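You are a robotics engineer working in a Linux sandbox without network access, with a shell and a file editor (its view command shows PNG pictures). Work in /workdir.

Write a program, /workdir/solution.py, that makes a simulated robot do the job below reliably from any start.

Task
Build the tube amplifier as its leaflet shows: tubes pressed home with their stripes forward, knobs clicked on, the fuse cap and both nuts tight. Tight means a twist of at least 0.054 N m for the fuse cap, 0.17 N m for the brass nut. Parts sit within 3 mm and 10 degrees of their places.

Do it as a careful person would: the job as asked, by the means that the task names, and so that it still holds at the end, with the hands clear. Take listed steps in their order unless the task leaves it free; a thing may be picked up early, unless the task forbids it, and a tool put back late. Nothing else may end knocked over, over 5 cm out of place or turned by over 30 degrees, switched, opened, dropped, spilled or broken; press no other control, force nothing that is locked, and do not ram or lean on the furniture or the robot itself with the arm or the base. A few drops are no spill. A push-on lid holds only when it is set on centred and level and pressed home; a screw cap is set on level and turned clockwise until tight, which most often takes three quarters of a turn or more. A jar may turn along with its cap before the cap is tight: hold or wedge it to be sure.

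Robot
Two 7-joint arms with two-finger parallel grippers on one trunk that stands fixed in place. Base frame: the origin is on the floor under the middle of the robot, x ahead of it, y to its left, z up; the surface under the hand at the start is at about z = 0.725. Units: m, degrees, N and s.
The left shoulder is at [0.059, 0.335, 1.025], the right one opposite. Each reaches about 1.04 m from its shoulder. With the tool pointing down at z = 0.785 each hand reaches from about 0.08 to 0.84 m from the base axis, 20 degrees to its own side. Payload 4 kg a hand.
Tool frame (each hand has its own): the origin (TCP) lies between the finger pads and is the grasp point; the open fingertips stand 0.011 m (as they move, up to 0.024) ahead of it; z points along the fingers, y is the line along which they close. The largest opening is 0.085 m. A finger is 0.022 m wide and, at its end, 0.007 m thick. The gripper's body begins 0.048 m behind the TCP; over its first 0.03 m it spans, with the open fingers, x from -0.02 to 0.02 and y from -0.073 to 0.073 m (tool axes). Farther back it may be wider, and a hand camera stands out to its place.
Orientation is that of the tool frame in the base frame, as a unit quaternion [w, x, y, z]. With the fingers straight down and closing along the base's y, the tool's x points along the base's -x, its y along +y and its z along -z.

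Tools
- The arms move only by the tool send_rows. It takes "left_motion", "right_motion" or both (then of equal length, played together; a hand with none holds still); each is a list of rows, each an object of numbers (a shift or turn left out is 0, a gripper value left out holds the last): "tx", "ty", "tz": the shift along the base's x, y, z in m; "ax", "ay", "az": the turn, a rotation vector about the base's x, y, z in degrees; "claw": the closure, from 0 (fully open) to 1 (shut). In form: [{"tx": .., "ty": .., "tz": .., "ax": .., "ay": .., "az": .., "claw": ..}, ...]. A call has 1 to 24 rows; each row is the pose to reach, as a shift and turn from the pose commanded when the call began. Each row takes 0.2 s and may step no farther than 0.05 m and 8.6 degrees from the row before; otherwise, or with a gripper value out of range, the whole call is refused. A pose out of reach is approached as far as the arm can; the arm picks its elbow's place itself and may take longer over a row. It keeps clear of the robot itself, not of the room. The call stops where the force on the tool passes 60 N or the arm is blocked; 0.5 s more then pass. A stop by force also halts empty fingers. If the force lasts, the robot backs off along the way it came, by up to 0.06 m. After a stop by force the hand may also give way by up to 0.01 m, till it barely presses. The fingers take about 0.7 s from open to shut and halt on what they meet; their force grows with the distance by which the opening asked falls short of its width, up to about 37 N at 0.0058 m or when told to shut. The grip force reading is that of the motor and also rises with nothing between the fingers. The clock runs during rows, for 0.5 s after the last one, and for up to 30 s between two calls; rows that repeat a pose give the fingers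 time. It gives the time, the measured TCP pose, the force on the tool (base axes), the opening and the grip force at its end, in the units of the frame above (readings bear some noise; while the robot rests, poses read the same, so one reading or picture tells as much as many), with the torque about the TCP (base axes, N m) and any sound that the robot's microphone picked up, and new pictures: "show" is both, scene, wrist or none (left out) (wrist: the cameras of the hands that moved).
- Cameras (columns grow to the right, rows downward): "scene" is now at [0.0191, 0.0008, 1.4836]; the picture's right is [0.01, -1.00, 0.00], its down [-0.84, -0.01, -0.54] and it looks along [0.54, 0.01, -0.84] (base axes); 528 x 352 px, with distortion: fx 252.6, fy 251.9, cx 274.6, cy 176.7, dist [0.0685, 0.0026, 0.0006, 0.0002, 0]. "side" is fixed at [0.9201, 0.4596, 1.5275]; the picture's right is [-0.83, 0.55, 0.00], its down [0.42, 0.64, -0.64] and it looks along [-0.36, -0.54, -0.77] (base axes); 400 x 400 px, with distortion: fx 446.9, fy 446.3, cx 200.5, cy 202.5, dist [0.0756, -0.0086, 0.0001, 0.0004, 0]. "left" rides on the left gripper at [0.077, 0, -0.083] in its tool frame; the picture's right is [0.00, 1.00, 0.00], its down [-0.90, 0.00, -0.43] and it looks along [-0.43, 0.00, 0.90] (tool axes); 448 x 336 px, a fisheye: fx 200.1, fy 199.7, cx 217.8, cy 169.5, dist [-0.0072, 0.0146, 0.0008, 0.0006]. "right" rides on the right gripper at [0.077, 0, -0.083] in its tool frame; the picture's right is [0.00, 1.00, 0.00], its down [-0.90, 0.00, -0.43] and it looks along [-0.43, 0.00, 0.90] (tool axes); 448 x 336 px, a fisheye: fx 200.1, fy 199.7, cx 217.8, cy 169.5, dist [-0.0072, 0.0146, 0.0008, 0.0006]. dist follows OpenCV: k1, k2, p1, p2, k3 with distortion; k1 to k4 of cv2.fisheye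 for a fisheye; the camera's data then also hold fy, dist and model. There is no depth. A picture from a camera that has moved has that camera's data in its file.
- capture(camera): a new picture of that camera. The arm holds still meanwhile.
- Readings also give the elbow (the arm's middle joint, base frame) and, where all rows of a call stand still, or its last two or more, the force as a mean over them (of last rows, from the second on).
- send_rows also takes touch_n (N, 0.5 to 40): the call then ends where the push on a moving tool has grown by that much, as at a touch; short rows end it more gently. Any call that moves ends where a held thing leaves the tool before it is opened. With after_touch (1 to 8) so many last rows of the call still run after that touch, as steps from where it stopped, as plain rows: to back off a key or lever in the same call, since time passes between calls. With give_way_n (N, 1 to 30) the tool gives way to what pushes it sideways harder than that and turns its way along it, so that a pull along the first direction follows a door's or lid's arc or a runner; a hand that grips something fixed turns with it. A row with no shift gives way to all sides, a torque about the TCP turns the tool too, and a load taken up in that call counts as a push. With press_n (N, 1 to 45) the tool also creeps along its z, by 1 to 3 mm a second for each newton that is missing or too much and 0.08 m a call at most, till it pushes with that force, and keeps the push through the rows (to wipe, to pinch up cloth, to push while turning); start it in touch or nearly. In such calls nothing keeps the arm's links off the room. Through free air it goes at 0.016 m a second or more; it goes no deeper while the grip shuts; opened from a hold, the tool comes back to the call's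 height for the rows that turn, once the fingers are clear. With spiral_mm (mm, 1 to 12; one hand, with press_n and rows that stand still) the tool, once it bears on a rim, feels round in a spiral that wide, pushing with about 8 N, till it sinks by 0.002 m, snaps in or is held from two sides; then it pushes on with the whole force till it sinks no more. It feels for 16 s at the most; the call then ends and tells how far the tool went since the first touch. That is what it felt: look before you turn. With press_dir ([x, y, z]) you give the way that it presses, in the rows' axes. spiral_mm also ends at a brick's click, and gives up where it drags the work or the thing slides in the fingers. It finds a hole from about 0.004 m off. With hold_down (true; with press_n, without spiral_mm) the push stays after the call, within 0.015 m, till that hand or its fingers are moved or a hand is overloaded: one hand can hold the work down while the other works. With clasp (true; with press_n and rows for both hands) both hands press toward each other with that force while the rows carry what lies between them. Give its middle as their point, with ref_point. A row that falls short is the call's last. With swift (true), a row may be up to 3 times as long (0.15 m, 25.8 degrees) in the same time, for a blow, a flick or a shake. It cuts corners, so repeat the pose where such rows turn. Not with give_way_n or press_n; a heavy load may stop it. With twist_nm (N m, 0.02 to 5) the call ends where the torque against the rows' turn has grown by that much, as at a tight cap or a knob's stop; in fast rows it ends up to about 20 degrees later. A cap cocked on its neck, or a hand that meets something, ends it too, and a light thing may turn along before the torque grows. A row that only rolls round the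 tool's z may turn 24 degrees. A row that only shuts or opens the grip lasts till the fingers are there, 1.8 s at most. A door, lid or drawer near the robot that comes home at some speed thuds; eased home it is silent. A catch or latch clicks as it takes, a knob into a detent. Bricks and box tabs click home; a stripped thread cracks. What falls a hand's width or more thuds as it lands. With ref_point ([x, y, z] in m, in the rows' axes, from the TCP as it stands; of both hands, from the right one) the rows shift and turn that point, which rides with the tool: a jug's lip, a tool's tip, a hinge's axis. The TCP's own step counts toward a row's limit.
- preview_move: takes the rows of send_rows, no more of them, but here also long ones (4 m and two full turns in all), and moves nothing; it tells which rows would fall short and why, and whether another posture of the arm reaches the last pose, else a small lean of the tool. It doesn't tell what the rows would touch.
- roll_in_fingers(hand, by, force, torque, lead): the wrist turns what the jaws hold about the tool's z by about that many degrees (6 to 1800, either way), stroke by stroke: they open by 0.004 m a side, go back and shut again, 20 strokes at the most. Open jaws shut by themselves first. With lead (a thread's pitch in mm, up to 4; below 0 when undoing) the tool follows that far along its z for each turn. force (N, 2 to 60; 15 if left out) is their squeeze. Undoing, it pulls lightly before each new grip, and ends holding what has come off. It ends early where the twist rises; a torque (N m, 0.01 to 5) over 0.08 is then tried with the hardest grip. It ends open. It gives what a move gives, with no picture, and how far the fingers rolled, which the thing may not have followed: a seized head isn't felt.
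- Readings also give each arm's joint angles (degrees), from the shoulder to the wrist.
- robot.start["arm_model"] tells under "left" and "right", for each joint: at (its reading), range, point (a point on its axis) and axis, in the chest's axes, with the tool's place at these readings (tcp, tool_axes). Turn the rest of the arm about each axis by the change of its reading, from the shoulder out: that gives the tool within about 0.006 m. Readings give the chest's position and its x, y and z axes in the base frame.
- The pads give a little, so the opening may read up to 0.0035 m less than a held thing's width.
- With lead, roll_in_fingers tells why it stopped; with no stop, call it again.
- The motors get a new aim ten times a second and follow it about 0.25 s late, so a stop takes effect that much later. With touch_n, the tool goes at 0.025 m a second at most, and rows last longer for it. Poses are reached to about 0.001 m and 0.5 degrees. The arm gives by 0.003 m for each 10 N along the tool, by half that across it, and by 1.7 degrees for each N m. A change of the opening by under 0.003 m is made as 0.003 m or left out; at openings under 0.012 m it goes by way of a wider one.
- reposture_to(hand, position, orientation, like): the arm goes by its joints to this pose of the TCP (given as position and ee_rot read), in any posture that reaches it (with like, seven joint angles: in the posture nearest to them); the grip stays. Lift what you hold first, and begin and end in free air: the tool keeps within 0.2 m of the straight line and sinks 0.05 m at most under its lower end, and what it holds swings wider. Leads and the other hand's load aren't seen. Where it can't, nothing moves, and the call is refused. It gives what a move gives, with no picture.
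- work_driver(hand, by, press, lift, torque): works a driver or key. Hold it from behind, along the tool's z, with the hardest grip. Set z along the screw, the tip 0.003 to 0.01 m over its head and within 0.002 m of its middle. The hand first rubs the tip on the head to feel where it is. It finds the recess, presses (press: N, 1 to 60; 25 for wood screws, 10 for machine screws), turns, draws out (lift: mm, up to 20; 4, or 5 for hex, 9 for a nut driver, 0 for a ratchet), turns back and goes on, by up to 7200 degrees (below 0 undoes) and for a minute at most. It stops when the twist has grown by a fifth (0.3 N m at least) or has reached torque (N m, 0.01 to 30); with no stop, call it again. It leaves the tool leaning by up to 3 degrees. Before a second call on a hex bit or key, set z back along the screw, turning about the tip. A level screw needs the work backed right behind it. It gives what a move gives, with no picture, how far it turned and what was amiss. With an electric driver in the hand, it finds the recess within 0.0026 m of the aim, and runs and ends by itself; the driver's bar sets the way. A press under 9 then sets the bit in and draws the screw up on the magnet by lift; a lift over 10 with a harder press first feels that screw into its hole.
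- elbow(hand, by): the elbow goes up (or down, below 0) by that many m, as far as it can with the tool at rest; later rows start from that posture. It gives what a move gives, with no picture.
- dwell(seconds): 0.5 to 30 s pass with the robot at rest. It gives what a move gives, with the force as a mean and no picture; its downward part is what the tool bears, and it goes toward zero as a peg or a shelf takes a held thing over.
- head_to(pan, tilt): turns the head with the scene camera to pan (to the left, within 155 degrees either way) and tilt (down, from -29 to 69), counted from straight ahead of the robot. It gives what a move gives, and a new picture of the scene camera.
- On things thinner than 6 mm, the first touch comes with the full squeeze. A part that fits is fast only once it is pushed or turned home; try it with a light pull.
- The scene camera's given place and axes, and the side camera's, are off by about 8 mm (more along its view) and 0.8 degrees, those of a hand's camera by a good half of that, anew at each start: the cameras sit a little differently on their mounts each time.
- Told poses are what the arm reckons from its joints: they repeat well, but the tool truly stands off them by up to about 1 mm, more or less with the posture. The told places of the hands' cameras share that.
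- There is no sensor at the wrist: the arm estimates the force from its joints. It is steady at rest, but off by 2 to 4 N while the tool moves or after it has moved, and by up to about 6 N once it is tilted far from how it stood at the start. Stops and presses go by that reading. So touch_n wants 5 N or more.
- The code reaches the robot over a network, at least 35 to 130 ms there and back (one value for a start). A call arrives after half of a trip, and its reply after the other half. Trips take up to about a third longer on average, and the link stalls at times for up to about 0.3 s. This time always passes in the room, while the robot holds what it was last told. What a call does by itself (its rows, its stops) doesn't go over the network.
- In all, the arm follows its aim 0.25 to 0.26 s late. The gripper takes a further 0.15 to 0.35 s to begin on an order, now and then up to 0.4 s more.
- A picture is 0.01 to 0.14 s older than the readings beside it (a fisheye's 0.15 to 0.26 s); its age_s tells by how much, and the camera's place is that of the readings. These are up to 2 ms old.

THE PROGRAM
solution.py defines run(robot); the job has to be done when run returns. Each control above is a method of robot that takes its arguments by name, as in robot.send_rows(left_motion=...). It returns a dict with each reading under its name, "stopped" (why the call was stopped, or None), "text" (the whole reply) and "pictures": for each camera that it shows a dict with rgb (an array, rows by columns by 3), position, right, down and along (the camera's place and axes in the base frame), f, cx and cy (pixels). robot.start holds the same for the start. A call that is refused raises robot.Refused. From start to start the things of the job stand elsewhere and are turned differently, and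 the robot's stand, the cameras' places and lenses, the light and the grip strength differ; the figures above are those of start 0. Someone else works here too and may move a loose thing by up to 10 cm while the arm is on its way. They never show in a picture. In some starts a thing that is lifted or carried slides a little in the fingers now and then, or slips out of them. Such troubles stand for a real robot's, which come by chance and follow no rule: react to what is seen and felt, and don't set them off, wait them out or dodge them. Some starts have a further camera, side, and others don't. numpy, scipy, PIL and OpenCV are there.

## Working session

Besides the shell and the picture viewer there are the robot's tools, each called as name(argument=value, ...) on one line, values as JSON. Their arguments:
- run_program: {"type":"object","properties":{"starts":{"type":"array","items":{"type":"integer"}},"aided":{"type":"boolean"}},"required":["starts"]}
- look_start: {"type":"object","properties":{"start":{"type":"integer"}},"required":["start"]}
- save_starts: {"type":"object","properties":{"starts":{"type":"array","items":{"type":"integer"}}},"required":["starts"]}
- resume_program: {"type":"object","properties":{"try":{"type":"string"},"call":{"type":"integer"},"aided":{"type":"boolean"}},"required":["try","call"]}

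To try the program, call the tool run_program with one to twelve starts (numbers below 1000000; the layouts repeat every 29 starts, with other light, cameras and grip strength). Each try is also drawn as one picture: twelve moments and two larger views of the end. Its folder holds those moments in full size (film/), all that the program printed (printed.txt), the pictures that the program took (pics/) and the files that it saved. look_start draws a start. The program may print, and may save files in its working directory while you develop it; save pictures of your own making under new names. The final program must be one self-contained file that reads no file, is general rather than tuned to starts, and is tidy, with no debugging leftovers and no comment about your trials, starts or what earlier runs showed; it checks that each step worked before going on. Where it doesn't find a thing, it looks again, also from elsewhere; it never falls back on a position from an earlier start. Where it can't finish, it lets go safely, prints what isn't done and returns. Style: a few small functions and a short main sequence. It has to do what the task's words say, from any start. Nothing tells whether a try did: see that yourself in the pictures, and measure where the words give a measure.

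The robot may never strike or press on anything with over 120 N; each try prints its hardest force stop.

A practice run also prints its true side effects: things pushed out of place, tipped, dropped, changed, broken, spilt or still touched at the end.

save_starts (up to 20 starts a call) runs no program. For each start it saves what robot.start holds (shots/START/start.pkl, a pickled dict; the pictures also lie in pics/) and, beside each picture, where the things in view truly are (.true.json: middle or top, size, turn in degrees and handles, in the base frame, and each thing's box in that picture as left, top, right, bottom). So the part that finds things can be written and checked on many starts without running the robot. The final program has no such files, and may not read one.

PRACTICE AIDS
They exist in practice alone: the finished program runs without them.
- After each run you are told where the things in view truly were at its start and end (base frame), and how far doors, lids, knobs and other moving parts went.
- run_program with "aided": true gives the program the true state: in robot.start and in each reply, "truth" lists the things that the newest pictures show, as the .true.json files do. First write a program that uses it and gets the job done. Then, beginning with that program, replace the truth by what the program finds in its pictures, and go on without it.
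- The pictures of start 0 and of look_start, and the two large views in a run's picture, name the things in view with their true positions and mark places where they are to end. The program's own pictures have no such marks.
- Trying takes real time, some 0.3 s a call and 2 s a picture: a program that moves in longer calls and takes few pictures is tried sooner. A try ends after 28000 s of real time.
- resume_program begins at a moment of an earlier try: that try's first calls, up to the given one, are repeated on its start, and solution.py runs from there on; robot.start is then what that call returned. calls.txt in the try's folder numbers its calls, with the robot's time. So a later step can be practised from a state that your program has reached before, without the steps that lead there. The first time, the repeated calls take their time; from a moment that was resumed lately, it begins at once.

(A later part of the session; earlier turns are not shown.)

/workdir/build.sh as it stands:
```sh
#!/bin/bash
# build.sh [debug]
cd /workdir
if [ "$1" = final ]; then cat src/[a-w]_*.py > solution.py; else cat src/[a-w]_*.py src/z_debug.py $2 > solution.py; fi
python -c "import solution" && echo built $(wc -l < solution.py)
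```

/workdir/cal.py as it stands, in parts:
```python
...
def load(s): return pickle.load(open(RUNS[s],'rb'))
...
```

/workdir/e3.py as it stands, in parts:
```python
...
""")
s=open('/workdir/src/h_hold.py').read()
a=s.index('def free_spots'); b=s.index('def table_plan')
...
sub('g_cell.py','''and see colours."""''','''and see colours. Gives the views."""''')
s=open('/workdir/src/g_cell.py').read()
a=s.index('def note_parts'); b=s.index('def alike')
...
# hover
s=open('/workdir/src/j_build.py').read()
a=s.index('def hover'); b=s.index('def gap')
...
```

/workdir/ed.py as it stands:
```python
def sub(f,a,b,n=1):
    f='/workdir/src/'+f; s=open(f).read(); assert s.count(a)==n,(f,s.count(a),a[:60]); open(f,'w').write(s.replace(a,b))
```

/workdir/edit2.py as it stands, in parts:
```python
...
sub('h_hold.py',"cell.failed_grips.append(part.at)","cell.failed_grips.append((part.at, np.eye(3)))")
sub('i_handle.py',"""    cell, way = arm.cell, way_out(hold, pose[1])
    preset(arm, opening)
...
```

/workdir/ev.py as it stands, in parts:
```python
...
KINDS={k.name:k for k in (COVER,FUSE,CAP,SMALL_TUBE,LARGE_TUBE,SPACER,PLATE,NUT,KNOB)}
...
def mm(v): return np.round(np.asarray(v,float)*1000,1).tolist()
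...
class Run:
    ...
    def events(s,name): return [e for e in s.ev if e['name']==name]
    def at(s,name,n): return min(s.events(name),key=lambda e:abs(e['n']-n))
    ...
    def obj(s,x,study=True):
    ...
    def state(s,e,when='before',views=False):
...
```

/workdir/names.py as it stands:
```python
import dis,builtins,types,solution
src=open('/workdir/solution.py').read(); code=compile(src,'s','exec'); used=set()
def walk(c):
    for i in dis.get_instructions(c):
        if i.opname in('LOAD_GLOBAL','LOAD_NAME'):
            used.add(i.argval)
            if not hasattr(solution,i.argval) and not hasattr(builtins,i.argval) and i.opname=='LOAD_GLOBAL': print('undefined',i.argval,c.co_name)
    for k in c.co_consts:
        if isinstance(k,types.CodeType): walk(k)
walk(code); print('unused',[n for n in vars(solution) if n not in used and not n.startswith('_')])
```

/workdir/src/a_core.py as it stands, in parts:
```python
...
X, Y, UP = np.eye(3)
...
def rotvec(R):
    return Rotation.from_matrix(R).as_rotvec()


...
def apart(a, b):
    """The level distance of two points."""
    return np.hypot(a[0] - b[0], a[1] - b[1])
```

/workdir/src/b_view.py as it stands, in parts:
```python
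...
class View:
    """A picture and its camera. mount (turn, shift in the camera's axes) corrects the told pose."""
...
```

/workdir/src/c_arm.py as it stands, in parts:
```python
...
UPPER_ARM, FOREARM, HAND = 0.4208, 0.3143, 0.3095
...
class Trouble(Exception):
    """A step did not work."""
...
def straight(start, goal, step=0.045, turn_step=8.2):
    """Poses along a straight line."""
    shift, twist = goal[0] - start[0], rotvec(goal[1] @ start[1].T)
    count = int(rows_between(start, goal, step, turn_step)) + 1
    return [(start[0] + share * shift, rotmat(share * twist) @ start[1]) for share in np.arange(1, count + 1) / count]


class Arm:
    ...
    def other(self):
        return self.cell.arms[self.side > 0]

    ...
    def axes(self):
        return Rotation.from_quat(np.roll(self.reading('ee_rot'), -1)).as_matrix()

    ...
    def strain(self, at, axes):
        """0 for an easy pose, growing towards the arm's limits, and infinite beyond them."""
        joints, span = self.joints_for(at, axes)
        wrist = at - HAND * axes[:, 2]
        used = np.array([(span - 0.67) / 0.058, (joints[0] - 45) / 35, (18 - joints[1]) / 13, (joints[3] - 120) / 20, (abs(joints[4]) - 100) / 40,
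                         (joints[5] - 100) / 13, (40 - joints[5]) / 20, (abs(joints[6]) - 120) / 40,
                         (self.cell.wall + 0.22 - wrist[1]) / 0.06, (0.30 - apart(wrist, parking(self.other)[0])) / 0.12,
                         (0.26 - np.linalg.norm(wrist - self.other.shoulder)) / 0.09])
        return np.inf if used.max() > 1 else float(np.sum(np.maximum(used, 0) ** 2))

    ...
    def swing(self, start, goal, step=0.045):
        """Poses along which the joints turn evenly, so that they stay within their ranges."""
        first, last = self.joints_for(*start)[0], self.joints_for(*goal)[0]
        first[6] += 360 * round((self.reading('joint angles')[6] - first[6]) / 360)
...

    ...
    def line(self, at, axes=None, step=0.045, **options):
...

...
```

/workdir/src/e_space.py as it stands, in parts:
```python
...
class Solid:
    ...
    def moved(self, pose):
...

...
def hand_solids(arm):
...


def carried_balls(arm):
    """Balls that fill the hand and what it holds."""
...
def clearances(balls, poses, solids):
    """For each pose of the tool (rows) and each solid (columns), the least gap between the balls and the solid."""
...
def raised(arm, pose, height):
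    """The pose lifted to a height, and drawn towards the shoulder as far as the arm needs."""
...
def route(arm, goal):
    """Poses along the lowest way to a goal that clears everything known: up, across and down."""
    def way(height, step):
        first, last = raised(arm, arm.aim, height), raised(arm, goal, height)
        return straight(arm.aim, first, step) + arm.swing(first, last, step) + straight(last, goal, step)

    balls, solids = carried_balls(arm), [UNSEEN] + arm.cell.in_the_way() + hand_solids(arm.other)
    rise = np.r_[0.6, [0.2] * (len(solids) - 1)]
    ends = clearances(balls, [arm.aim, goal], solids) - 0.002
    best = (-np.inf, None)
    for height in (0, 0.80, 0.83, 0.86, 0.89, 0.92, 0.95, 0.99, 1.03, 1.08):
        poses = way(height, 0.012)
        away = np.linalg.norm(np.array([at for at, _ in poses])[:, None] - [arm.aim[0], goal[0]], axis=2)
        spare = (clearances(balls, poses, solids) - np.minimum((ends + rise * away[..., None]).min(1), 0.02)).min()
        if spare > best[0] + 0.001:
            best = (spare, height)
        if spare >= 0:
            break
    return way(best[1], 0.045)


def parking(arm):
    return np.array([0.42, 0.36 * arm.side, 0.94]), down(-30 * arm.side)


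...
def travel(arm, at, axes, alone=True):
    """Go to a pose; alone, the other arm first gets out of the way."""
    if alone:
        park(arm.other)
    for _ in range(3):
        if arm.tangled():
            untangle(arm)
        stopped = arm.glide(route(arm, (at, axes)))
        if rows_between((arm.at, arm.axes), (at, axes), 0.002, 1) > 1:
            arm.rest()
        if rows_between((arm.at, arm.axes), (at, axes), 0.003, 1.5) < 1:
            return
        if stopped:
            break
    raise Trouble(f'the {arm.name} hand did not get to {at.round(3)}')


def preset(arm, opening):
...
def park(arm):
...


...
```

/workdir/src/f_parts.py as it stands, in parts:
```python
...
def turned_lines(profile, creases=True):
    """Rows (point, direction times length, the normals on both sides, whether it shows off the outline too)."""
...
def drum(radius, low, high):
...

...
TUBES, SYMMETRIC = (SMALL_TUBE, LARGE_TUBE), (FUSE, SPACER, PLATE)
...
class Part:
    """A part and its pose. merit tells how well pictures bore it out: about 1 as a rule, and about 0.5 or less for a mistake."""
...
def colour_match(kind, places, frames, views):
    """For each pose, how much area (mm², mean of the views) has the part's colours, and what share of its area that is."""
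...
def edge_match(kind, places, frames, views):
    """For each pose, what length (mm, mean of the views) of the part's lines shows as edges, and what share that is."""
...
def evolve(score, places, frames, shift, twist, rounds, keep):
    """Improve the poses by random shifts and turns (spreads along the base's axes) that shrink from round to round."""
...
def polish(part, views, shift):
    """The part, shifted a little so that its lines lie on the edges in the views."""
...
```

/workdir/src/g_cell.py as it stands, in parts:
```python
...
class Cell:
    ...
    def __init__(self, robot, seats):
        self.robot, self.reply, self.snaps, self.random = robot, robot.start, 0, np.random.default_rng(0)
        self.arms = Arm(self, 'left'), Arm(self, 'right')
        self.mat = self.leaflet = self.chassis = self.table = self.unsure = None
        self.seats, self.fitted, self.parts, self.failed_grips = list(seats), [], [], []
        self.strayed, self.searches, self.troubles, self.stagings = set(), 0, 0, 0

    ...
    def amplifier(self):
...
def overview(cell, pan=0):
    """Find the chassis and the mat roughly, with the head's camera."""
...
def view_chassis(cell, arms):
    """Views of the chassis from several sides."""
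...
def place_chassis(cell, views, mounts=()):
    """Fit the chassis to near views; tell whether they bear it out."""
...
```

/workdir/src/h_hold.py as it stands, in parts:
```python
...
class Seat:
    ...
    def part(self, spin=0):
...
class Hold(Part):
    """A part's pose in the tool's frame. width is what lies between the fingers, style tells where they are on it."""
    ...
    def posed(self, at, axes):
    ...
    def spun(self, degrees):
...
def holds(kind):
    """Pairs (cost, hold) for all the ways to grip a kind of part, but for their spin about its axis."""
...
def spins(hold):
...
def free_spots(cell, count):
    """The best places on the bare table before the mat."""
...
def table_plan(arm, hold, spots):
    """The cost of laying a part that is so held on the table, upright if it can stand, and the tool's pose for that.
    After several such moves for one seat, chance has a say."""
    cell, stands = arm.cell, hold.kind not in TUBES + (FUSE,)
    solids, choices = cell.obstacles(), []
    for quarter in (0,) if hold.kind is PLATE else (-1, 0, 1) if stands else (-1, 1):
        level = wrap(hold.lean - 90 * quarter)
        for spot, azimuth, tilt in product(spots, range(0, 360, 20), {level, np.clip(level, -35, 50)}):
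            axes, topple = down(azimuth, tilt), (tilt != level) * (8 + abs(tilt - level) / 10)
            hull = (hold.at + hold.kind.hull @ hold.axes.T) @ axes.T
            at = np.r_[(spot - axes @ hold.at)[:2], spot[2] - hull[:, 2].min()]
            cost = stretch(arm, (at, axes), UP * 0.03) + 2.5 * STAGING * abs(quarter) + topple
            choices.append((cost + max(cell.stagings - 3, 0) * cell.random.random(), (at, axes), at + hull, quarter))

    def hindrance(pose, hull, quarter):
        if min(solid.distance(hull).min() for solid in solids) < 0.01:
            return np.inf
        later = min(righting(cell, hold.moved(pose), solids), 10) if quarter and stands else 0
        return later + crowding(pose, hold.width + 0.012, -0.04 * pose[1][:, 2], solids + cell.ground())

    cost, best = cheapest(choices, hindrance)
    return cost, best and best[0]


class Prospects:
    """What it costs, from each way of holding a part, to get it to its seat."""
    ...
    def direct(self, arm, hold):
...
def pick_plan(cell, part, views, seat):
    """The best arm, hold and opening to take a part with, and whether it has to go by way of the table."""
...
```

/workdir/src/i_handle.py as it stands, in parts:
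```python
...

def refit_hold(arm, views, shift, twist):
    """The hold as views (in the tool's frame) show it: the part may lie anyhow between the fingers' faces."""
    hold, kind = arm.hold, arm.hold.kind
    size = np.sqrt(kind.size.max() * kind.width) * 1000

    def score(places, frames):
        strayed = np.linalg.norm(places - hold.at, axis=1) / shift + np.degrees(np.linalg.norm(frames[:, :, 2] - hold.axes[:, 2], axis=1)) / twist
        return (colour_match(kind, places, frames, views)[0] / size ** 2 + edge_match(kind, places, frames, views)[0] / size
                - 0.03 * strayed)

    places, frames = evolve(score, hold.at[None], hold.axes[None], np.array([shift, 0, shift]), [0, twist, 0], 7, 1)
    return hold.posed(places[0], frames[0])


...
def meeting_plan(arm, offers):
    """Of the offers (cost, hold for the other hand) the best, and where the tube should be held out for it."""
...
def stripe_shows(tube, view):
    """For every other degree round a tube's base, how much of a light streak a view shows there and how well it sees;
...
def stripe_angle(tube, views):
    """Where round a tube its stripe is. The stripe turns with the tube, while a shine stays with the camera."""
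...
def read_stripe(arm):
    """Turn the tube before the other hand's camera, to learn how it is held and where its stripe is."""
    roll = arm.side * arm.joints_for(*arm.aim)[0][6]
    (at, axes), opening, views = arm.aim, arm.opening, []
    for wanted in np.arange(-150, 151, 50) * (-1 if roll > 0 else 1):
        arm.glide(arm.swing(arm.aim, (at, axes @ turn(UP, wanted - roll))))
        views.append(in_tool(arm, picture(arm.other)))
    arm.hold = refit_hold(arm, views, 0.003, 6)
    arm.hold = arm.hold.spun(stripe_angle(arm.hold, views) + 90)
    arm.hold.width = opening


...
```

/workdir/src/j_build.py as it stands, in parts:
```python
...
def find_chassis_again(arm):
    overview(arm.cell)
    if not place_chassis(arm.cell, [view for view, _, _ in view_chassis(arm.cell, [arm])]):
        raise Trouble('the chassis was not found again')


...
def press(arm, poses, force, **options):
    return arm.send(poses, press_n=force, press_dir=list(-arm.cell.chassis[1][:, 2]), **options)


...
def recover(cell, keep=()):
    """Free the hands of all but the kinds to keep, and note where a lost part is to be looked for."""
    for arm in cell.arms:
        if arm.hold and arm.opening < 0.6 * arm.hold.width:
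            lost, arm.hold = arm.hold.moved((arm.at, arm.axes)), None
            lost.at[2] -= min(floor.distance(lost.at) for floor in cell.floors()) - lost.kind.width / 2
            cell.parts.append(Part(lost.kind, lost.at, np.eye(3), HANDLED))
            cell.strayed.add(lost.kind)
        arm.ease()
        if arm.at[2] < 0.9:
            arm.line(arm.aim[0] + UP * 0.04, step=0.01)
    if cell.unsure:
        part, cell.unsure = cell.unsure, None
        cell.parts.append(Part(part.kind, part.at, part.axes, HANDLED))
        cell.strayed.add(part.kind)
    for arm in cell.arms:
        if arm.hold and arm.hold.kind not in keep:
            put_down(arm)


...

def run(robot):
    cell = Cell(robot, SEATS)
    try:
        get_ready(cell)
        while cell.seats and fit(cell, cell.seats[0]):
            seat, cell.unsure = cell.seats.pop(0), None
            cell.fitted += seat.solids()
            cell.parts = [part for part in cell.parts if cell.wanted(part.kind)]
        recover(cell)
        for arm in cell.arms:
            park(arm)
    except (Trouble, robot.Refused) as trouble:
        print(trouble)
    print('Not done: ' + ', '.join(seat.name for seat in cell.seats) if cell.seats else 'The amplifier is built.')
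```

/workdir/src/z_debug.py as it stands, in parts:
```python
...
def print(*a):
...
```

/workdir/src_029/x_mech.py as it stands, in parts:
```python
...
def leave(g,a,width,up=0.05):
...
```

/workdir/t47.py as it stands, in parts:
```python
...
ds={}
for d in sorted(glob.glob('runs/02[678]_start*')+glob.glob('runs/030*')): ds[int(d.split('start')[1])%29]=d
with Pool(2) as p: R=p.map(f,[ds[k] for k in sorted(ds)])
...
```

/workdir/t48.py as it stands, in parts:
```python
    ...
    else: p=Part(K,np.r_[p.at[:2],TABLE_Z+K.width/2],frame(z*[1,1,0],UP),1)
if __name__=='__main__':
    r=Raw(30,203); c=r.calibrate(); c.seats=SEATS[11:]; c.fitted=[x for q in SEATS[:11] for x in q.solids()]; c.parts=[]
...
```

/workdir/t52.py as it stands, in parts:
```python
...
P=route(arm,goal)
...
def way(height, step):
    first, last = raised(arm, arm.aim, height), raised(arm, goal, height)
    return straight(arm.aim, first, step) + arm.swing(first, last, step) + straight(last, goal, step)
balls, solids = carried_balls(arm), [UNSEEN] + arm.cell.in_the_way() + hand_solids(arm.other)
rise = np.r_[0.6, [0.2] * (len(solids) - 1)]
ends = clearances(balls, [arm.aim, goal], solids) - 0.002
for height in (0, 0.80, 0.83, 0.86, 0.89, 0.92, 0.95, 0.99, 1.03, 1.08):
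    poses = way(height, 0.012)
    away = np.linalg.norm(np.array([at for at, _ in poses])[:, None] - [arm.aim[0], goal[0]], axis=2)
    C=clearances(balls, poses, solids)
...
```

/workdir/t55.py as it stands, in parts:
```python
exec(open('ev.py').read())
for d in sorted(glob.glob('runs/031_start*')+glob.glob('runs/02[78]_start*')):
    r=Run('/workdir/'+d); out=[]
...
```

```bash
cd /workdir && cp -r src src_031 && cat > t56.py <<'E'
exec(open('ev.py').read())
from multiprocessing import Pool
def mk(d):
    v=View.__new__(View); v.__dict__=dict(d); v.rgb=v.rgb.astype(np.float32); v.clear=v.clear.astype(np.float32); return v
def fit(hold,views,shift,twist,rounds=7):
    kind=hold.kind; size = np.sqrt(kind.size.max() * kind.width) * 1000
    def score(places, frames):
        strayed = np.linalg.norm(places - hold.at, axis=1) / 0.003 + np.degrees(np.linalg.norm(frames[:, :, 2] - hold.axes[:, 2], axis=1)) / 6
        return (colour_match(kind, places, frames, views)[0] / size ** 2 + edge_match(kind, places, frames, views)[0] / size - 0.03 * strayed)
    places, frames = evolve(score, hold.at[None], hold.axes[None], np.array(shift), twist, rounds, 1)
    return hold.posed(places[0], frames[0])
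def angle(P,V):
    streaks, sights, fronts = map(np.array, zip(*[stripe_shows(p,v) for p,v in zip(P,V)]))
    streaks = ndimage.gaussian_filter1d(streaks, 1, mode='wrap')
    shine = np.median([np.roll(streak, -i) for streak, i in zip(ndimage.maximum_filter1d(streaks, 9, mode='wrap'), fronts)], 0)
    streaks = np.maximum(streaks - [np.roll(shine, i) for i in fronts], 0)
    twice = np.sort(ndimage.maximum_filter1d(streaks, 5, mode='wrap') * (sights > 0.02), 0)[-2]
    mean=(streaks * sights).sum(0) / (sights.sum(0) + 0.05); score = mean + 0.5 * twice
    i=score.argmax(); near=(i+np.arange(-6,7)); w=mean[near%180]**2
    return 2*i,2*(near@w)/w.sum()
def f(file):
    out=[]
    for d in pickle.load(open(file,'rb')):
        V=[mk(v) for v in d['views']]; g=Hold(KINDS[d['kind']],*d['guess'],0.03,'top'); o=[]; fits=[]
        for shift,twist in (([.003,0,.003],[0,6,0]),([.003,.001,.003],[4,6,0])):
            h=fit(g,V,shift,twist); fits.append((h.at,h.axes))
            for a in angle([polish(h,[v],0.0008) for v in V],V):
                e=np.degrees(rotvec(h.spun(a+90).axes.T@d['true'][1])); o.append(e[2])
            o.append(np.hypot(*e[:2]))
        out.append((d['name'],d['kind'],d['width'],o,fits))
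    return out
if __name__=='__main__':
    with Pool(2) as P: R=sum(P.map(f,sorted(glob.glob('st2/*.pkl')),1),[])
    pickle.dump(R,open('t56.pkl','wb'))
    E=np.array([r[3] for r in R]); print(len(E),'mean',E.mean(0).round(2),'rms',np.sqrt((E**2).mean(0)).round(2),'max',np.abs(E).max(0).round(1))
    for r in R:
        if np.abs(r[3]).max()>3.3: print(r[0],r[1],round(r[2]*1000,1),np.round(r[3],1))
E
(time python t56.py) > t56.log 2>&1 &
python - <<'E'
from ed import sub
sub('src/c_arm.py','''        wrist = at - HAND * axes[:, 2]
        used = np.array([(span - 0.67) / 0.058, (joints[0] - 45) / 35, (18 - joints[1]) / 13, (joints[3] - 120) / 20, (abs(joints[4]) - 100) / 40,
                         (joints[5] - 100) / 13, (40 - joints[5]) / 20, (abs(joints[6]) - 120) / 40,
                         (self.cell.wall + 0.22 - wrist[1]) / 0.06, (0.30 - apart(wrist, parking(self.other)[0])) / 0.12,
                         (0.26 - np.linalg.norm(wrist - self.other.shoulder)) / 0.09])
''','''        wrist, parked = at - HAND * axes[:, 2], parking(self.other)[0]
        used = np.array([(span - 0.67) / 0.058, (joints[0] - 45) / 35, (18 - joints[1]) / 13, (joints[3] - 120) / 20,
                         (abs(joints[4]) - 100) / 40, (joints[5] - 100) / 13, (40 - joints[5]) / 20, (abs(joints[6]) - 120) / 40,
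                         (self.cell.wall + 0.22 - wrist[1]) / 0.06, (0.26 - np.linalg.norm(wrist - self.other.shoulder)) / 0.09,
                         (0.30 - min(apart(wrist, parked), apart(at, parked) + 0.04)) / 0.12])
''')
sub('src/e_space.py','''        return straight(arm.aim, first, step) + arm.swing(first, last, step) + straight(last, goal, step)

''','''        return straight(arm.aim, first, step) + arm.swing(first, last, step) + straight(last, goal, step)

    def rams(poses):
        gaps = clearances(balls, poses, arm.cell.amplifier()).min(1) if arm.cell.chassis else np.zeros(1)
        return gaps.min() < min(gaps[0], gaps[-1], 0) - 0.003

''')
sub('src/e_space.py','''        if spare > best[0] + 0.001:
            best = (spare, height)
        if spare >= 0:
            break
    return way(best[1], 0.045)
''','''        if spare >= 0:
            return way(height, 0.045)
        if spare > best[0] + 0.001 and not rams(poses):
            best = (spare, height)
    if best[1] is None:
        raise Trouble(f'no clear way for the {arm.name} hand')
    return way(best[1], 0.045)
''')
sub('src/e_space.py','''        if stopped:
            break
    raise Trouble(f'the {arm.name} hand did not get to {at.round(3)}')
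''','''        if stopped:
            arm.cell.bumped |= 'left the tool' not in stopped
            break
    raise Trouble(f'the {arm.name} hand did not get to {at.round(3)}')
''')
sub('src/g_cell.py','''self.strayed, self.searches, self.troubles, self.stagings = set(), 0, 0, 0''','''self.strayed, self.bumped, self.searches, self.troubles, self.stagings = set(), False, 0, 0, 0''')
sub('src/h_hold.py','''max(cell.stagings - 3, 0) * cell.random.random()''','''max(cell.stagings + cell.troubles - 3, 0) * cell.random.random()''')
sub('src/h_hold.py','''After several such moves for one seat, chance has a say.''','''After several such moves or troubles for one seat, chance has a say.''')
sub('src/j_build.py','''            arm.line(arm.aim[0] + UP * 0.04, step=0.01)
    if cell.unsure:
''','''            arm.line(*raised(arm, arm.aim, arm.aim[0][2] + 0.04 + 0.06 * cell.bumped), step=0.01)
    if cell.bumped:
        cell.bumped = False
        find_chassis_again(min(cell.arms, key=lambda arm: bool(arm.hold)))
    if cell.unsure:
''')
sub('src/j_build.py','''    """Free the hands of all but the kinds to keep, and note where a lost part is to be looked for."""''',
'''    """Free the hands of all but the kinds to keep, and note where a lost part is to be looked for.
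    After a bump the chassis may have moved."""''')
sub('src/j_build.py','''def run(robot):
''','''def leave(cell):
    """Lay down what the hands hold and take them away."""
    for _ in range(4):
        try:
            recover(cell)
            for arm in cell.arms:
                park(arm)
            return
        except (Trouble, cell.robot.Refused) as trouble:
            print(f'leaving: {trouble}')


def run(robot):
''')
sub('src/j_build.py','''        recover(cell)
        for arm in cell.arms:
            park(arm)
    except (Trouble, robot.Refused) as trouble:
        print(trouble)
''','''    except (Trouble, robot.Refused) as trouble:
        print(trouble)
    leave(cell)
''')
E
python t52.py 2>&1 | sed -n '12,16p;45,50p' | cut -c1-200
```

```text
1147 dwell {'seconds': 0.5} [0.4207, 0.2304, 0.8314] [-5.6, 49.9, 22.5, 112.1, -60.5, 79.2, -6.6] [0.381, 0.3682, 1.2938] [2.0, -0.2, 1.0] None None
[ 0.4352 -0.2964  0.7818] [-0.1644 -0.6144 -0.7717] -139.99999999985997
(array([0.4179, 0.2336, 0.7527]), array([[ 0.1116,  0.9848, -0.133 ],
       [ 0.633 , -0.1736, -0.7544],
       [-0.766 ,  0.    , -0.6428]]))
[417.9, 233.6, 813.1] [-0.13 -0.75 -0.64] [-18.  48.   0. 112. -50.  61. -20.] 9.0
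[417.9, 233.6, 774.7] [-0.13 -0.75 -0.64] [-18.  53.   0. 111. -52.  59. -16.] -29.5

0 -143.3 pose [511.5, 43.6, 742.6] solid 0 [0.0, 0.0, 415.0] [2000.0, 2000.0, 415.0] False gap -123.3 ends [-80.3, -89.4]
0.8 -119.6 pose [513.3, 34.6, 766.2] solid 0 [0.0, 0.0, 415.0] [2000.0, 2000.0, 415.0] False gap -99.6 ends [-80.3, -89.4]
0.83 -88.1 pose [513.8, 34.4, 797.7] solid 0 [0.0, 0.0, 415.0] [2000.0, 2000.0, 415.0] False gap -68.1 ends [-80.3, -89.4]Traceback (most recent call last):
  File "<stdin>", line 2, in <module>
  File "/workdir/ed.py", line 2, in sub
    f='/workdir/src/'+f; s=open(f).read(); assert s.count(a)==n,(f,s.count(a),a[:60]); open(f,'w').write(s.replace(a,b))
                           ~~~~^^^
FileNotFoundError: [Errno 2] No such file or directory: '/workdir/src/src/c_arm.py'
```

```bash
cd /workdir && python - <<'E'
from ed import sub
sub('c_arm.py','''        wrist = at - HAND * axes[:, 2]
        used = np.array([(span - 0.67) / 0.058, (joints[0] - 45) / 35, (18 - joints[1]) / 13, (joints[3] - 120) / 20, (abs(joints[4]) - 100) / 40,
                         (joints[5] - 100) / 13, (40 - joints[5]) / 20, (abs(joints[6]) - 120) / 40,
                         (self.cell.wall + 0.22 - wrist[1]) / 0.06, (0.30 - apart(wrist, parking(self.other)[0])) / 0.12,
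                         (0.26 - np.linalg.norm(wrist - self.other.shoulder)) / 0.09])
''','''        wrist, parked = at - HAND * axes[:, 2], parking(self.other)[0]
        used = np.array([(span - 0.67) / 0.058, (joints[0] - 45) / 35, (18 - joints[1]) / 13, (joints[3] - 120) / 20,
                         (abs(joints[4]) - 100) / 40, (joints[5] - 100) / 13, (40 - joints[5]) / 20, (abs(joints[6]) - 120) / 40,
                         (self.cell.wall + 0.22 - wrist[1]) / 0.06, (0.26 - np.linalg.norm(wrist - self.other.shoulder)) / 0.09,
                         (0.30 - min(apart(wrist, parked), apart(at, parked) + 0.04)) / 0.12])
''')
sub('e_space.py','''        return straight(arm.aim, first, step) + arm.swing(first, last, step) + straight(last, goal, step)

''','''        return straight(arm.aim, first, step) + arm.swing(first, last, step) + straight(last, goal, step)

    def rams(poses):
        gaps = clearances(balls, poses, arm.cell.amplifier()).min(1) if arm.cell.chassis else np.zeros(1)
        return gaps.min() < min(gaps[0], gaps[-1], 0) - 0.003

''')
sub('e_space.py','''        if spare > best[0] + 0.001:
            best = (spare, height)
        if spare >= 0:
            break
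    return way(best[1], 0.045)
''','''        if spare > best[0] + 0.001 and (spare >= 0 or not rams(poses)):
            best = (spare, height)
        if spare >= 0:
            break
    if best[1] is None:
        raise Trouble(f'no clear way for the {arm.name} hand')
    return way(best[1], 0.045)
''')
sub('e_space.py','''        if stopped:
            break
    raise Trouble(f'the {arm.name} hand did not get to {at.round(3)}')
''','''        if stopped:
            arm.cell.bumped |= 'left the tool' not in stopped
            break
    raise Trouble(f'the {arm.name} hand did not get to {at.round(3)}')
''')
sub('g_cell.py','''self.strayed, self.searches, self.troubles, self.stagings = set(), 0, 0, 0''','''self.strayed, self.bumped, self.searches, self.troubles, self.stagings = set(), False, 0, 0, 0''')
sub('h_hold.py','''max(cell.stagings - 3, 0) * cell.random.random()''','''max(cell.stagings + cell.troubles - 3, 0) * cell.random.random()''')
sub('h_hold.py','''After several such moves for one seat, chance has a say.''','''After several such moves or troubles for one seat, chance has a say.''')
sub('j_build.py','''            arm.line(arm.aim[0] + UP * 0.04, step=0.01)
    if cell.unsure:
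''','''            arm.line(*raised(arm, arm.aim, arm.aim[0][2] + 0.04 + 0.06 * cell.bumped), step=0.01)
    if cell.bumped:
        cell.bumped = False
        find_chassis_again(min(cell.arms, key=lambda arm: bool(arm.hold)))
    if cell.unsure:
''')
sub('j_build.py','''    """Free the hands of all but the kinds to keep, and note where a lost part is to be looked for."""''',
'''    """Free the hands of all but the kinds to keep, and note where a lost part is to be looked for.
    After a bump the chassis may have moved."""''')
sub('j_build.py','''def run(robot):
''','''def leave(cell):
    """Lay down what the hands hold and take them away."""
    for _ in range(4):
        try:
            recover(cell)
            for arm in cell.arms:
                park(arm)
            return
        except (Trouble, cell.robot.Refused) as trouble:
            print(f'leaving: {trouble}')


def run(robot):
''')
sub('j_build.py','''        recover(cell)
        for arm in cell.arms:
            park(arm)
    except (Trouble, robot.Refused) as trouble:
        print(trouble)
''','''    except (Trouble, robot.Refused) as trouble:
        print(trouble)
    leave(cell)
''')
E
grep -ho "stopped in row[^;(]*([^)]*): [a-z ]*" runs/02[5-9]_start*/calls.txt runs/03*/calls.txt 2>/dev/null | sed 's/.*): //' | sort | uniq -c; cat > t57.py <<'E'
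exec(open('ev.py').read())
from collections import Counter
C=Counter()
import re
for d in sorted(glob.glob('runs/031_start*')+glob.glob('runs/02[678]_start*')):
    r=Run('/workdir/'+d)
    for e in r.events('call'):
        s=e['out'].get('stopped')
        if s: C[(e['kind'],tuple(k for k in e['kw'] if not k.endswith('motion') and k!='press_dir'),re.sub(r'[\d.]+|left|right','',s)[:100])]+=1
for k,v in C.most_common(): print(v,k)
E
python t57.py; cat t56.log
```

```text
1605 ('send_rows', ('touch_n',), 'stopped in row  ( hand): the force on the tool changed by as much as was asked; the commanded pose n')
480 ('send_rows', ('twist_nm',), 'stopped in row  ( hand): the torque grew by the amount asked; the commanded pose is now the measured')
119 ('send_rows', ('press_n', 'spiral_mm'), 'stopped in row  ( hand): it sank and bears again, or is held from two sides; the commanded pose is n')
21 ('send_rows', (), 'stopped in row  ( hand): the force on the tool passed its limit at  N (the readings are from after t')
20 ('send_rows', (), 'stopped in row  ( hand): the held thing  the tool; the commanded pose is now the measured one')
1 ('send_rows', (), 'stopped in row  ( hand): the arm was blocked (upper arm on something outside); the commanded pose is')
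```

```bash
cd /workdir && python - <<'E'
from ed import sub
sub('j_build.py','''    overview(arm.cell)
    if not place_chassis(arm.cell, [view for view, _, _ in view_chassis(arm.cell, [arm])]):
        raise Trouble''','''    cell, before = arm.cell, arm.cell.chassis
    overview(cell)
    if not place_chassis(cell, [view for view, _, _ in view_chassis(cell, [arm])]):
        cell.chassis = before
        raise Trouble''')
E
sleep 200; cat t56.log
```

```text
(no output)
```

```bash
cd /workdir && sleep 45; cat t56.log; ps aux | grep t56 | head -3
```

```text
149 mean [-0.02 -0.05  1.18 -0.13 -0.1   0.96] rms [1.43 1.35 1.67 1.33 1.16 1.46] max [ 6.5  7.3  9.2  4.1  5.1 12.8]
027_101:470 large tube 38.1 [ 0.6  1.5  9.2  0.9  1.7 12.8]
027_102:539 large tube 37.6 [1.6 2.2 0.9 3.6 2.7 1.2]
027_104:485 large tube 37.5 [1.8 1.4 1.2 3.8 3.5 1. ]
027_112:394 small tube 28.8 [3.7 2.9 0.2 1.7 2.1 1.2]
028_120:652 large tube 38.0 [-2.6 -4.2  2.6 -2.  -1.2  2. ]
028_123:424 small tube 29.2 [1.3 1.3 3.4 1.5 1.6 0.7]
028_135:304 small tube 28.8 [1.3 2.1 2.  3.3 3.2 1.5]
028_137:566 large tube 37.9 [-0.8 -0.3  1.1 -2.8 -3.3  1.6]
031_211:526 large tube 38.9 [ 5.7  7.3  5.4 -0.5 -0.8  0.4]
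031_211:639 large tube 38.1 [-0.1  0.9  1.2 -4.1 -5.1  1.4]
031_252:595 large tube 39.3 [ 1.5  1.2  7.4 -0.7 -1.2  0.2]
031_252:669 large tube 38.1 [-4.6 -3.7  1.9  1.4  1.2  0.5]
031_252:719 large tube 38.7 [-6.5 -5.7  5.8 -1.7 -0.5  0.4]

real	5m6.421s
user	8m54.103s
sys	0m56.211s
agent     4255  0.0  0.0   4320  2636 ?        S    16:37   0:00 grep t56
```

```bash
cd /workdir && cat > t58.py <<'E'
exec(open('t56.py').read().split("def f(file)")[0])
R={r[0]:r for r in pickle.load(open('t56.pkl','rb'))}
BASE={}
for K in TUBES:
    b=copy(K); b.lines=turned_lines(drum(15.5,-K.height*500+12.4,-K.height*500+31.4)).astype(np.float32); BASE[K]=b
def f(file):
    out=[]
    for d in pickle.load(open(file,'rb')):
        V=[mk(v) for v in d['views']]; h=Hold(KINDS[d['kind']],*R[d['name']][4][1],0.03,'top'); o=[]
        A=[polish(h,[v],0.0008) for v in V]; B=[h]*len(V); C=[Part(h.kind,polish(Part(BASE[h.kind],h.at,h.axes),[v],0.0008).at,h.axes) for v in V]
        M=[Part(h.kind,(a.at+b.at+c.at)/3,h.axes) for a,b,c in zip(A,B,C)]; N=[Part(h.kind,(a.at+b.at)/2,h.axes) for a,b in zip(A,B)]
        for P in (A,B,C,M,N):
            for a in angle(P,V): o.append(np.degrees(rotvec(h.spun(a+90).axes.T@d['true'][1]))[2])
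        out.append((d['name'],d['kind'],o))
    return out
with Pool(2) as P: Q=sum(P.map(f,sorted(glob.glob('st2/*.pkl')),1),[])
E=np.array([r[2] for r in Q]); print('all none base mean3 mean2\nrms',np.sqrt((E**2).mean(0)).round(2),'\nmax',np.abs(E).max(0).round(1))
for r in Q:
    if np.abs(r[2]).max()>4: print(r[0],r[1],np.round(r[2],1))
E
time python t58.py
```

```text
all none base mean3 mean2
rms [1.33 1.16 2.61 2.45 1.32 1.22 1.38 1.23 1.61 1.54] 
max [4.1 5.1 7.5 7.5 7.3 6.8 3.9 4.2 5.3 4.7]
027_101:470 large tube [ 0.9  1.7  6.9  7.1 -1.1 -1.2  2.9  2.4  4.9  4.4]
027_102:485 large tube [-2.2 -1.5 -4.2 -4.1 -0.2 -0.6 -2.2 -2.2 -2.2 -2.9]
027_104:370 small tube [0.3 0.6 4.3 3.8 0.3 1.5 2.3 1.8 2.3 2.1]
027_104:437 large tube [-0.4 -0.2  3.6  4.1  1.6  0.8  1.6  1.6  1.6  2. ]
027_104:485 large tube [3.8 3.5 5.8 5.7 1.8 1.1 3.8 3.5 3.8 4.6]
027_107:610 large tube [0.7 0.3 4.7 4.2 0.7 0.3 2.7 1.6 2.7 2.2]
027_107:658 large tube [ 0.7  0.4  4.7  4.   0.7 -0.1  2.7  1.5  2.7  2.3]
027_110:334 small tube [-0.2  0.1  3.8  4.6 -0.2 -0.5  1.8  1.4  1.8  2.3]
027_112:542 large tube [ 0.1 -0.7  4.1  3.4  0.1 -0.4  0.1  0.8  2.1  1.4]
027_33:465 small tube [-0.6  0.6 -4.6 -4.4  1.4  0.9 -0.6 -0.9 -2.6 -1.9]
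028_120:521 large tube [-2.8 -2.1 -4.8 -4.3 -2.8 -1.9 -2.8 -2.7 -2.8 -3.2]
028_120:603 large tube [-2.1 -1.1 -4.1 -4.2 -2.1 -2.7 -2.1 -2.7 -2.1 -2.7]
028_120:652 large tube [-2.  -1.2 -4.  -3.1 -0.   0.3 -2.  -1.3 -2.  -2.1]
028_121:394 small tube [-2.3 -2.7 -4.3 -3.9 -2.3 -1.6 -2.3 -2.8 -2.3 -3.2]
028_122:424 large tube [-0.1 -0.  -4.1 -3.2 -0.1  0.1 -0.1 -0.9 -2.1 -1.5]
028_122:480 large tube [-0.  -0.5 -4.  -4.5 -0.   0.4 -2.  -1.4 -2.  -2.4]
028_123:505 large tube [-1.9 -1.8 -3.9 -3.3 -3.9 -4.6 -3.9 -3.2 -1.9 -2.5]
028_135:304 small tube [3.3 3.2 5.3 5.9 1.3 2.1 3.3 3.7 5.3 4.5]
028_135:378 small tube [-0.5 -0.   7.5  7.5 -0.5 -0.2  1.5  2.5  3.5  3.7]
028_135:449 large tube [1.3 0.9 5.3 5.  7.3 6.8 3.3 4.2 3.3 2.9]
028_137:566 large tube [-2.8 -3.3 -6.8 -5.3  3.2  3.2 -2.8 -2.1 -4.8 -4.7]
031_211:639 large tube [-4.1 -5.1 -0.1  0.6 -0.1  0.3 -0.1 -1.3 -0.1 -2.2]
031_241:531 small tube [ 1.1  0.6 -4.9 -4.  -0.9 -0.2 -0.9 -1.1 -0.9 -1.6]
031_252:452 small tube [-3.1 -3.1  0.9  0.5 -3.1 -4.  -1.1 -2.2 -1.1 -1.3]
031_252:527 small tube [-1.5 -0.7  4.5  3.6  0.5  0.5  0.5  1.1  0.5  1.4]
real	1m22.563s
user	2m26.269s
sys	0m13.678s
```

```bash
cd /workdir && python - <<'E'
from ed import sub
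sub('h_hold.py','''def refit_hold(arm, views, shift, twist):
    """The hold as views (in the tool's frame) show it: the part may lie anyhow between the fingers' faces."""''',
'''def refit_hold(arm, views, shift, twist, cocked=0):
    """The hold as views (in the tool's frame) show it: the part may lie anyhow between the fingers' faces,
    and be cocked against them by some degrees."""''')
sub('h_hold.py','''np.array([shift, 0, shift]), [0, twist, 0], 7, 1)''','''np.array([shift, cocked / 4000, shift]), [cocked, twist, 0], 7, 1)''')
sub('h_hold.py','''refit_hold(arm, views, 0.003, 6)''','''refit_hold(arm, views, 0.003, 6, cocked=4)''')
E
cat > t59.py <<'E'
exec(open('ev.py').read())
# replay the plans that brought a hand under the other one
for run,st,n in ((31,241,1134),(28,121,990),(27,33,175),(27,112,867),(28,137,689),(28,132,95)):
    r=Run(run,st); e=r.at('pick_plan',n); c=r.state(e); a=r.obj(e['args']); part=min(c.parts,key=lambda p:apart(p.at,a[1].at)); t=time.time()
    arm,hold,pose,opening,staged=pick_plan(c,part,a[2],a[3]); o=e['result']
    print(st,part.kind.name,round(part.tilt),'old',o[0][1],o[4],'new',arm.name,'lean %.0f'%hold.lean,staged,mm(pose[0]),pose[1][:,2].round(2),'%.0fs'%(time.time()-t))
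r=Run(31,241); e=[e for e in r.events('put_down') if e['n0']>=1140][0]; c=r.state(e); arm=c.arms[0]
pose=table_plan(arm,arm.hold,free_spots(c,2))[1]; P=route(arm,(pose[0]+UP*0.022,pose[1]))
print(mm(clearances(carried_balls(arm),P,c.amplifier()).min()),mm(clearances(carried_balls(arm),P,hand_solids(arm.other)).min()))
E
python t59.py; cat t48.py | head -40
```

```text
241 knob 179 old left True new right lean 140 True [442.4, -300.5, 751.8] [-0.45 -0.45 -0.77] 13s
121 knob 180 old left True new right lean -140 True [489.3, -349.4, 751.5] [-0.07 -0.63 -0.77] 15s
33 fuse cap 90 old left True new right lean 60 True [496.1, -261.2, 755.5] [ 0.5  -0.23 -0.83] 13s
112 nut 90 old right True new left lean -110 True [434.4, 219.7, 755.5] [-0.31  0.17 -0.93] 25s
137 spacer 89 old left True new right lean 50 True [455.2, -202.1, 751.9] [-0.53 -0.35 -0.77] 27s
132 cover 92 old right True new right lean -50 True [463.9, 190.0, 761.6] [ 0.66  0.01 -0.75] 18s
21.7 -35.1
from raw import *
def chain(c,p,V,seat):
  for k in range(5):
    c.parts=[q for q in c.parts if q.kind is not p.kind]+[p]; t0=time.time()
    arm,h,pose,op,st=pick_plan(c,p,V,seat); print(' pick',arm.name,round(h.lean),'tool tilt',round(angle_between(pose[1][:,2],-UP)),op,st,round(time.time()-t0))
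    if not st: break
    cost,pose=table_plan(arm,h,free_spots(c,2)); p=h.moved(pose); print('   laid',round(cost,1),mm(p.at),round(p.tilt),round(angle_between(pose[1][:,2],-UP)))
    z=p.axes[:,2]; K=p.kind
    if abs(z[2])>0.48: p=Part(K,np.r_[p.at[:2],TABLE_Z+K.height/2],frame(UP*np.sign(z[2]),X),1)
    else: p=Part(K,np.r_[p.at[:2],TABLE_Z+K.width/2],frame(z*[1,1,0],UP),1)
if __name__=='__main__':
    r=Raw(30,203); c=r.calibrate(); c.seats=SEATS[11:]; c.fitted=[x for q in SEATS[:11] for x in q.solids()]; c.parts=[]
    V=[r.view(n) for n in (970,973,976)]; p=refit(c,Part(NUT,np.array([0.804,-0.262,0.737]),np.eye(3),2),V); print(mm(p.at),p.tilt); chain(c,p,V+r.views,c.seats[0])
    V=[r.view(n) for n in (1020,1023,1027)]; p=refit(c,Part(NUT,np.array([0.409,-0.002,0.737]),np.eye(3),2),V)
    p=p if p.axes[0,2]>0 else p.upturned(); print(mm(p.at),p.axes[:,2]); chain(c,p,V,c.seats[0])
    r=Raw(30,213); c=r.calibrate(); c.seats=SEATS[11:]; c.fitted=[x for q in SEATS[:11] for x in q.solids()]; c.parts=[]
    V=[r.view(n) for n in (1247,1251,1256)]; p=refit(c,Part(NUT,np.array([0.81,-0.148,0.731]),np.eye(3),1),V); print(mm(p.at),p.tilt,p.merit,[round(s.distance(p.at),3) for s in c.off_limits(NUT)]); chain(c,p,V,c.seats[0])
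    r.listing(140,470)Traceback (most recent call last):
  File "<stdin>", line 2, in <module>
  File "/workdir/ed.py", line 2, in sub
    f='/workdir/src/'+f; s=open(f).read(); assert s.count(a)==n,(f,s.count(a),a[:60]); open(f,'w').write(s.replace(a,b))
                                                  ^^^^^^^^^^^^^
AssertionError: ('/workdir/src/h_hold.py', 0, 'def refit_hold(arm, views, shift, twist):\n    """The hold as')
```

```bash
cd /workdir && python - <<'E'
from ed import sub
sub('i_handle.py','''def refit_hold(arm, views, shift, twist):
    """The hold as views (in the tool's frame) show it: the part may lie anyhow between the fingers' faces."""''',
'''def refit_hold(arm, views, shift, twist, cocked=0):
    """The hold as views (in the tool's frame) show it: the part may lie anyhow between the fingers' faces,
    and be cocked against them by some degrees."""''')
sub('i_handle.py','''np.array([shift, 0, shift]), [0, twist, 0], 7, 1)''','''np.array([shift, cocked / 4000, shift]), [cocked, twist, 0], 7, 1)''')
sub('i_handle.py','''refit_hold(arm, views, 0.003, 6)''','''refit_hold(arm, views, 0.003, 6, cocked=4)''')
E
cat > t60.py <<'E'
exec(open('ev.py').read())
r=Run(31,252)
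for n in (595,719):
    e=r.at('read_stripe',n); c=r.state(e); arm=r.obj(e['args'][0]); rf=[x for x in r.events('refit_hold') if x['n']<=e['n']][-1]; V=r.obj(rf['args'][1])
    arm.hold=refit_hold(arm,V,0.003,6,cocked=4); arm.hold=arm.hold.spun(stripe_angle(arm.hold,V)+90)
    seat=c.seats[0]; P=Prospects(c,seat); print(arm.hold.axes[:,2].round(2),arm.hold.lean,P.direct(arm,arm.hold),P.least[arm])
    offers = [(abs(hold.lean - 90) / 30, each) for cost, hold in holds(seat.kind) if hold.style == 'base' and cost == 0 and 65 < hold.lean < 115 for each in spins(hold)[::2]]
    c.reply=e['after']['reply']; print(meeting_plan(arm,offers)[1].at)
E
python t60.py; diff -r src_031 src | grep -c '^[<>]'
```

```text
[ 0.    0.12 -0.99] 0.24590227249159496 0.04177106763521108 0.004510056325477753
[0.39 0.   0.83]
[ 0.22  0.09 -0.97] 12.895658429012082 0.43371439697500747 0.004548678556613923
[0.33 0.   0.83]
64
```

```bash
cd /workdir && for s in 203 211 213 227 241 252; do echo "== $s: stagings $(grep -c '< put_down' runs/031_start$s/log.txt) spirals $(grep -c spiral_mm runs/031_start$s/log.txt) ontop $(grep -c '> press_on_top' runs/031_start$s/log.txt) surveys $(grep -c '> survey' runs/031_start$s/log.txt) screwF $(grep -c '< screw False' runs/031_start$s/log.txt) feel $(grep '< feel_top' runs/031_start$s/log.txt | sed -e "s/.*('\([-0-9.]*\) mm.*/\1/" | tr '\n' ' ')"; grep '< refit ' runs/031_start$s/log.txt | python -c "
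import sys,re
for l in sys.stdin:
    m=re.search(r'\[(\d+) .*<(\D+) \[.*m (-?[\d.]+)>.*err \[(.*)\] tilt (\d+)/(\d+)',l)
    if m:
        e=max(abs(float(x)) for x in m[4].split(','))
        if float(m[3])<0.7 or e>2.8 or (abs(int(m[5])-int(m[6]))>10 and m[2] not in('spacer','guard plate','fuse')): print('   ',m[1],m[2],m[3],'err',e,m[5],m[6])
"; done
```

```text
== 203: stagings 3 spirals 7 ontop 0 surveys 1 screwF 0 feel -0.3 -0.2 2.6 -0.2 -0.5 -0.0 -0.1 5.6 -0.6 6.3 0.1 
    265 small tube 0.30 err 163.4 10 95
== 211: stagings 4 spirals 3 ontop 0 surveys 1 screwF 0 feel -0.2 -0.6 2.4 -0.8 -0.1 -0.1 -0.5 5.9 0.1 5.7 -0.2 
== 213: stagings 4 spirals 2 ontop 0 surveys 2 screwF 0 feel 0.6 -0.1 3.0 -0.1 1.1 0.0 0.7 7.0 1.1 6.3 0.3 
    724 nut 0.03 err 76.8 87 0
== 227: stagings 1 spirals 1 ontop 0 surveys 1 screwF 0 feel 0.2 -0.3 2.9 -0.4 -0.1 0.2 -0.1 6.0 -0.2 6.0 -0.1 
    171 knob 0.48 err 79.4 178 0
    261 large tube 0.08 err 167.0 101 0
    271 small tube 0.16 err 167.0 34 92
== 241: stagings 1 spirals 2 ontop 0 surveys 1 screwF 0 feel -0.5 -0.6 2.2 -1.0 0.1 -1.9 -0.2 6.1 0.3 4.0 -1.9 
    123 cover 0.27 err 12.8 27 10
    155 cover -0.07 err 135.5 96 90
    206 cover 0.03 err 36.5 28 0
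== 252: stagings 4 spirals 9 ontop 0 surveys 2 screwF 0 feel -0.4 -0.7 2.0 -0.7 0.1 -0.5 -0.5 6.0 0.2 5.8 -0.3 
    220 knob 0.06 err 310.1 96 0
```

```bash
cd /workdir && ./build.sh final && python names.py && cp solution.py final_032.py && awk 'length>150' solution.py | wc -l
```

```text
built 2143
unused ['run']
0
```

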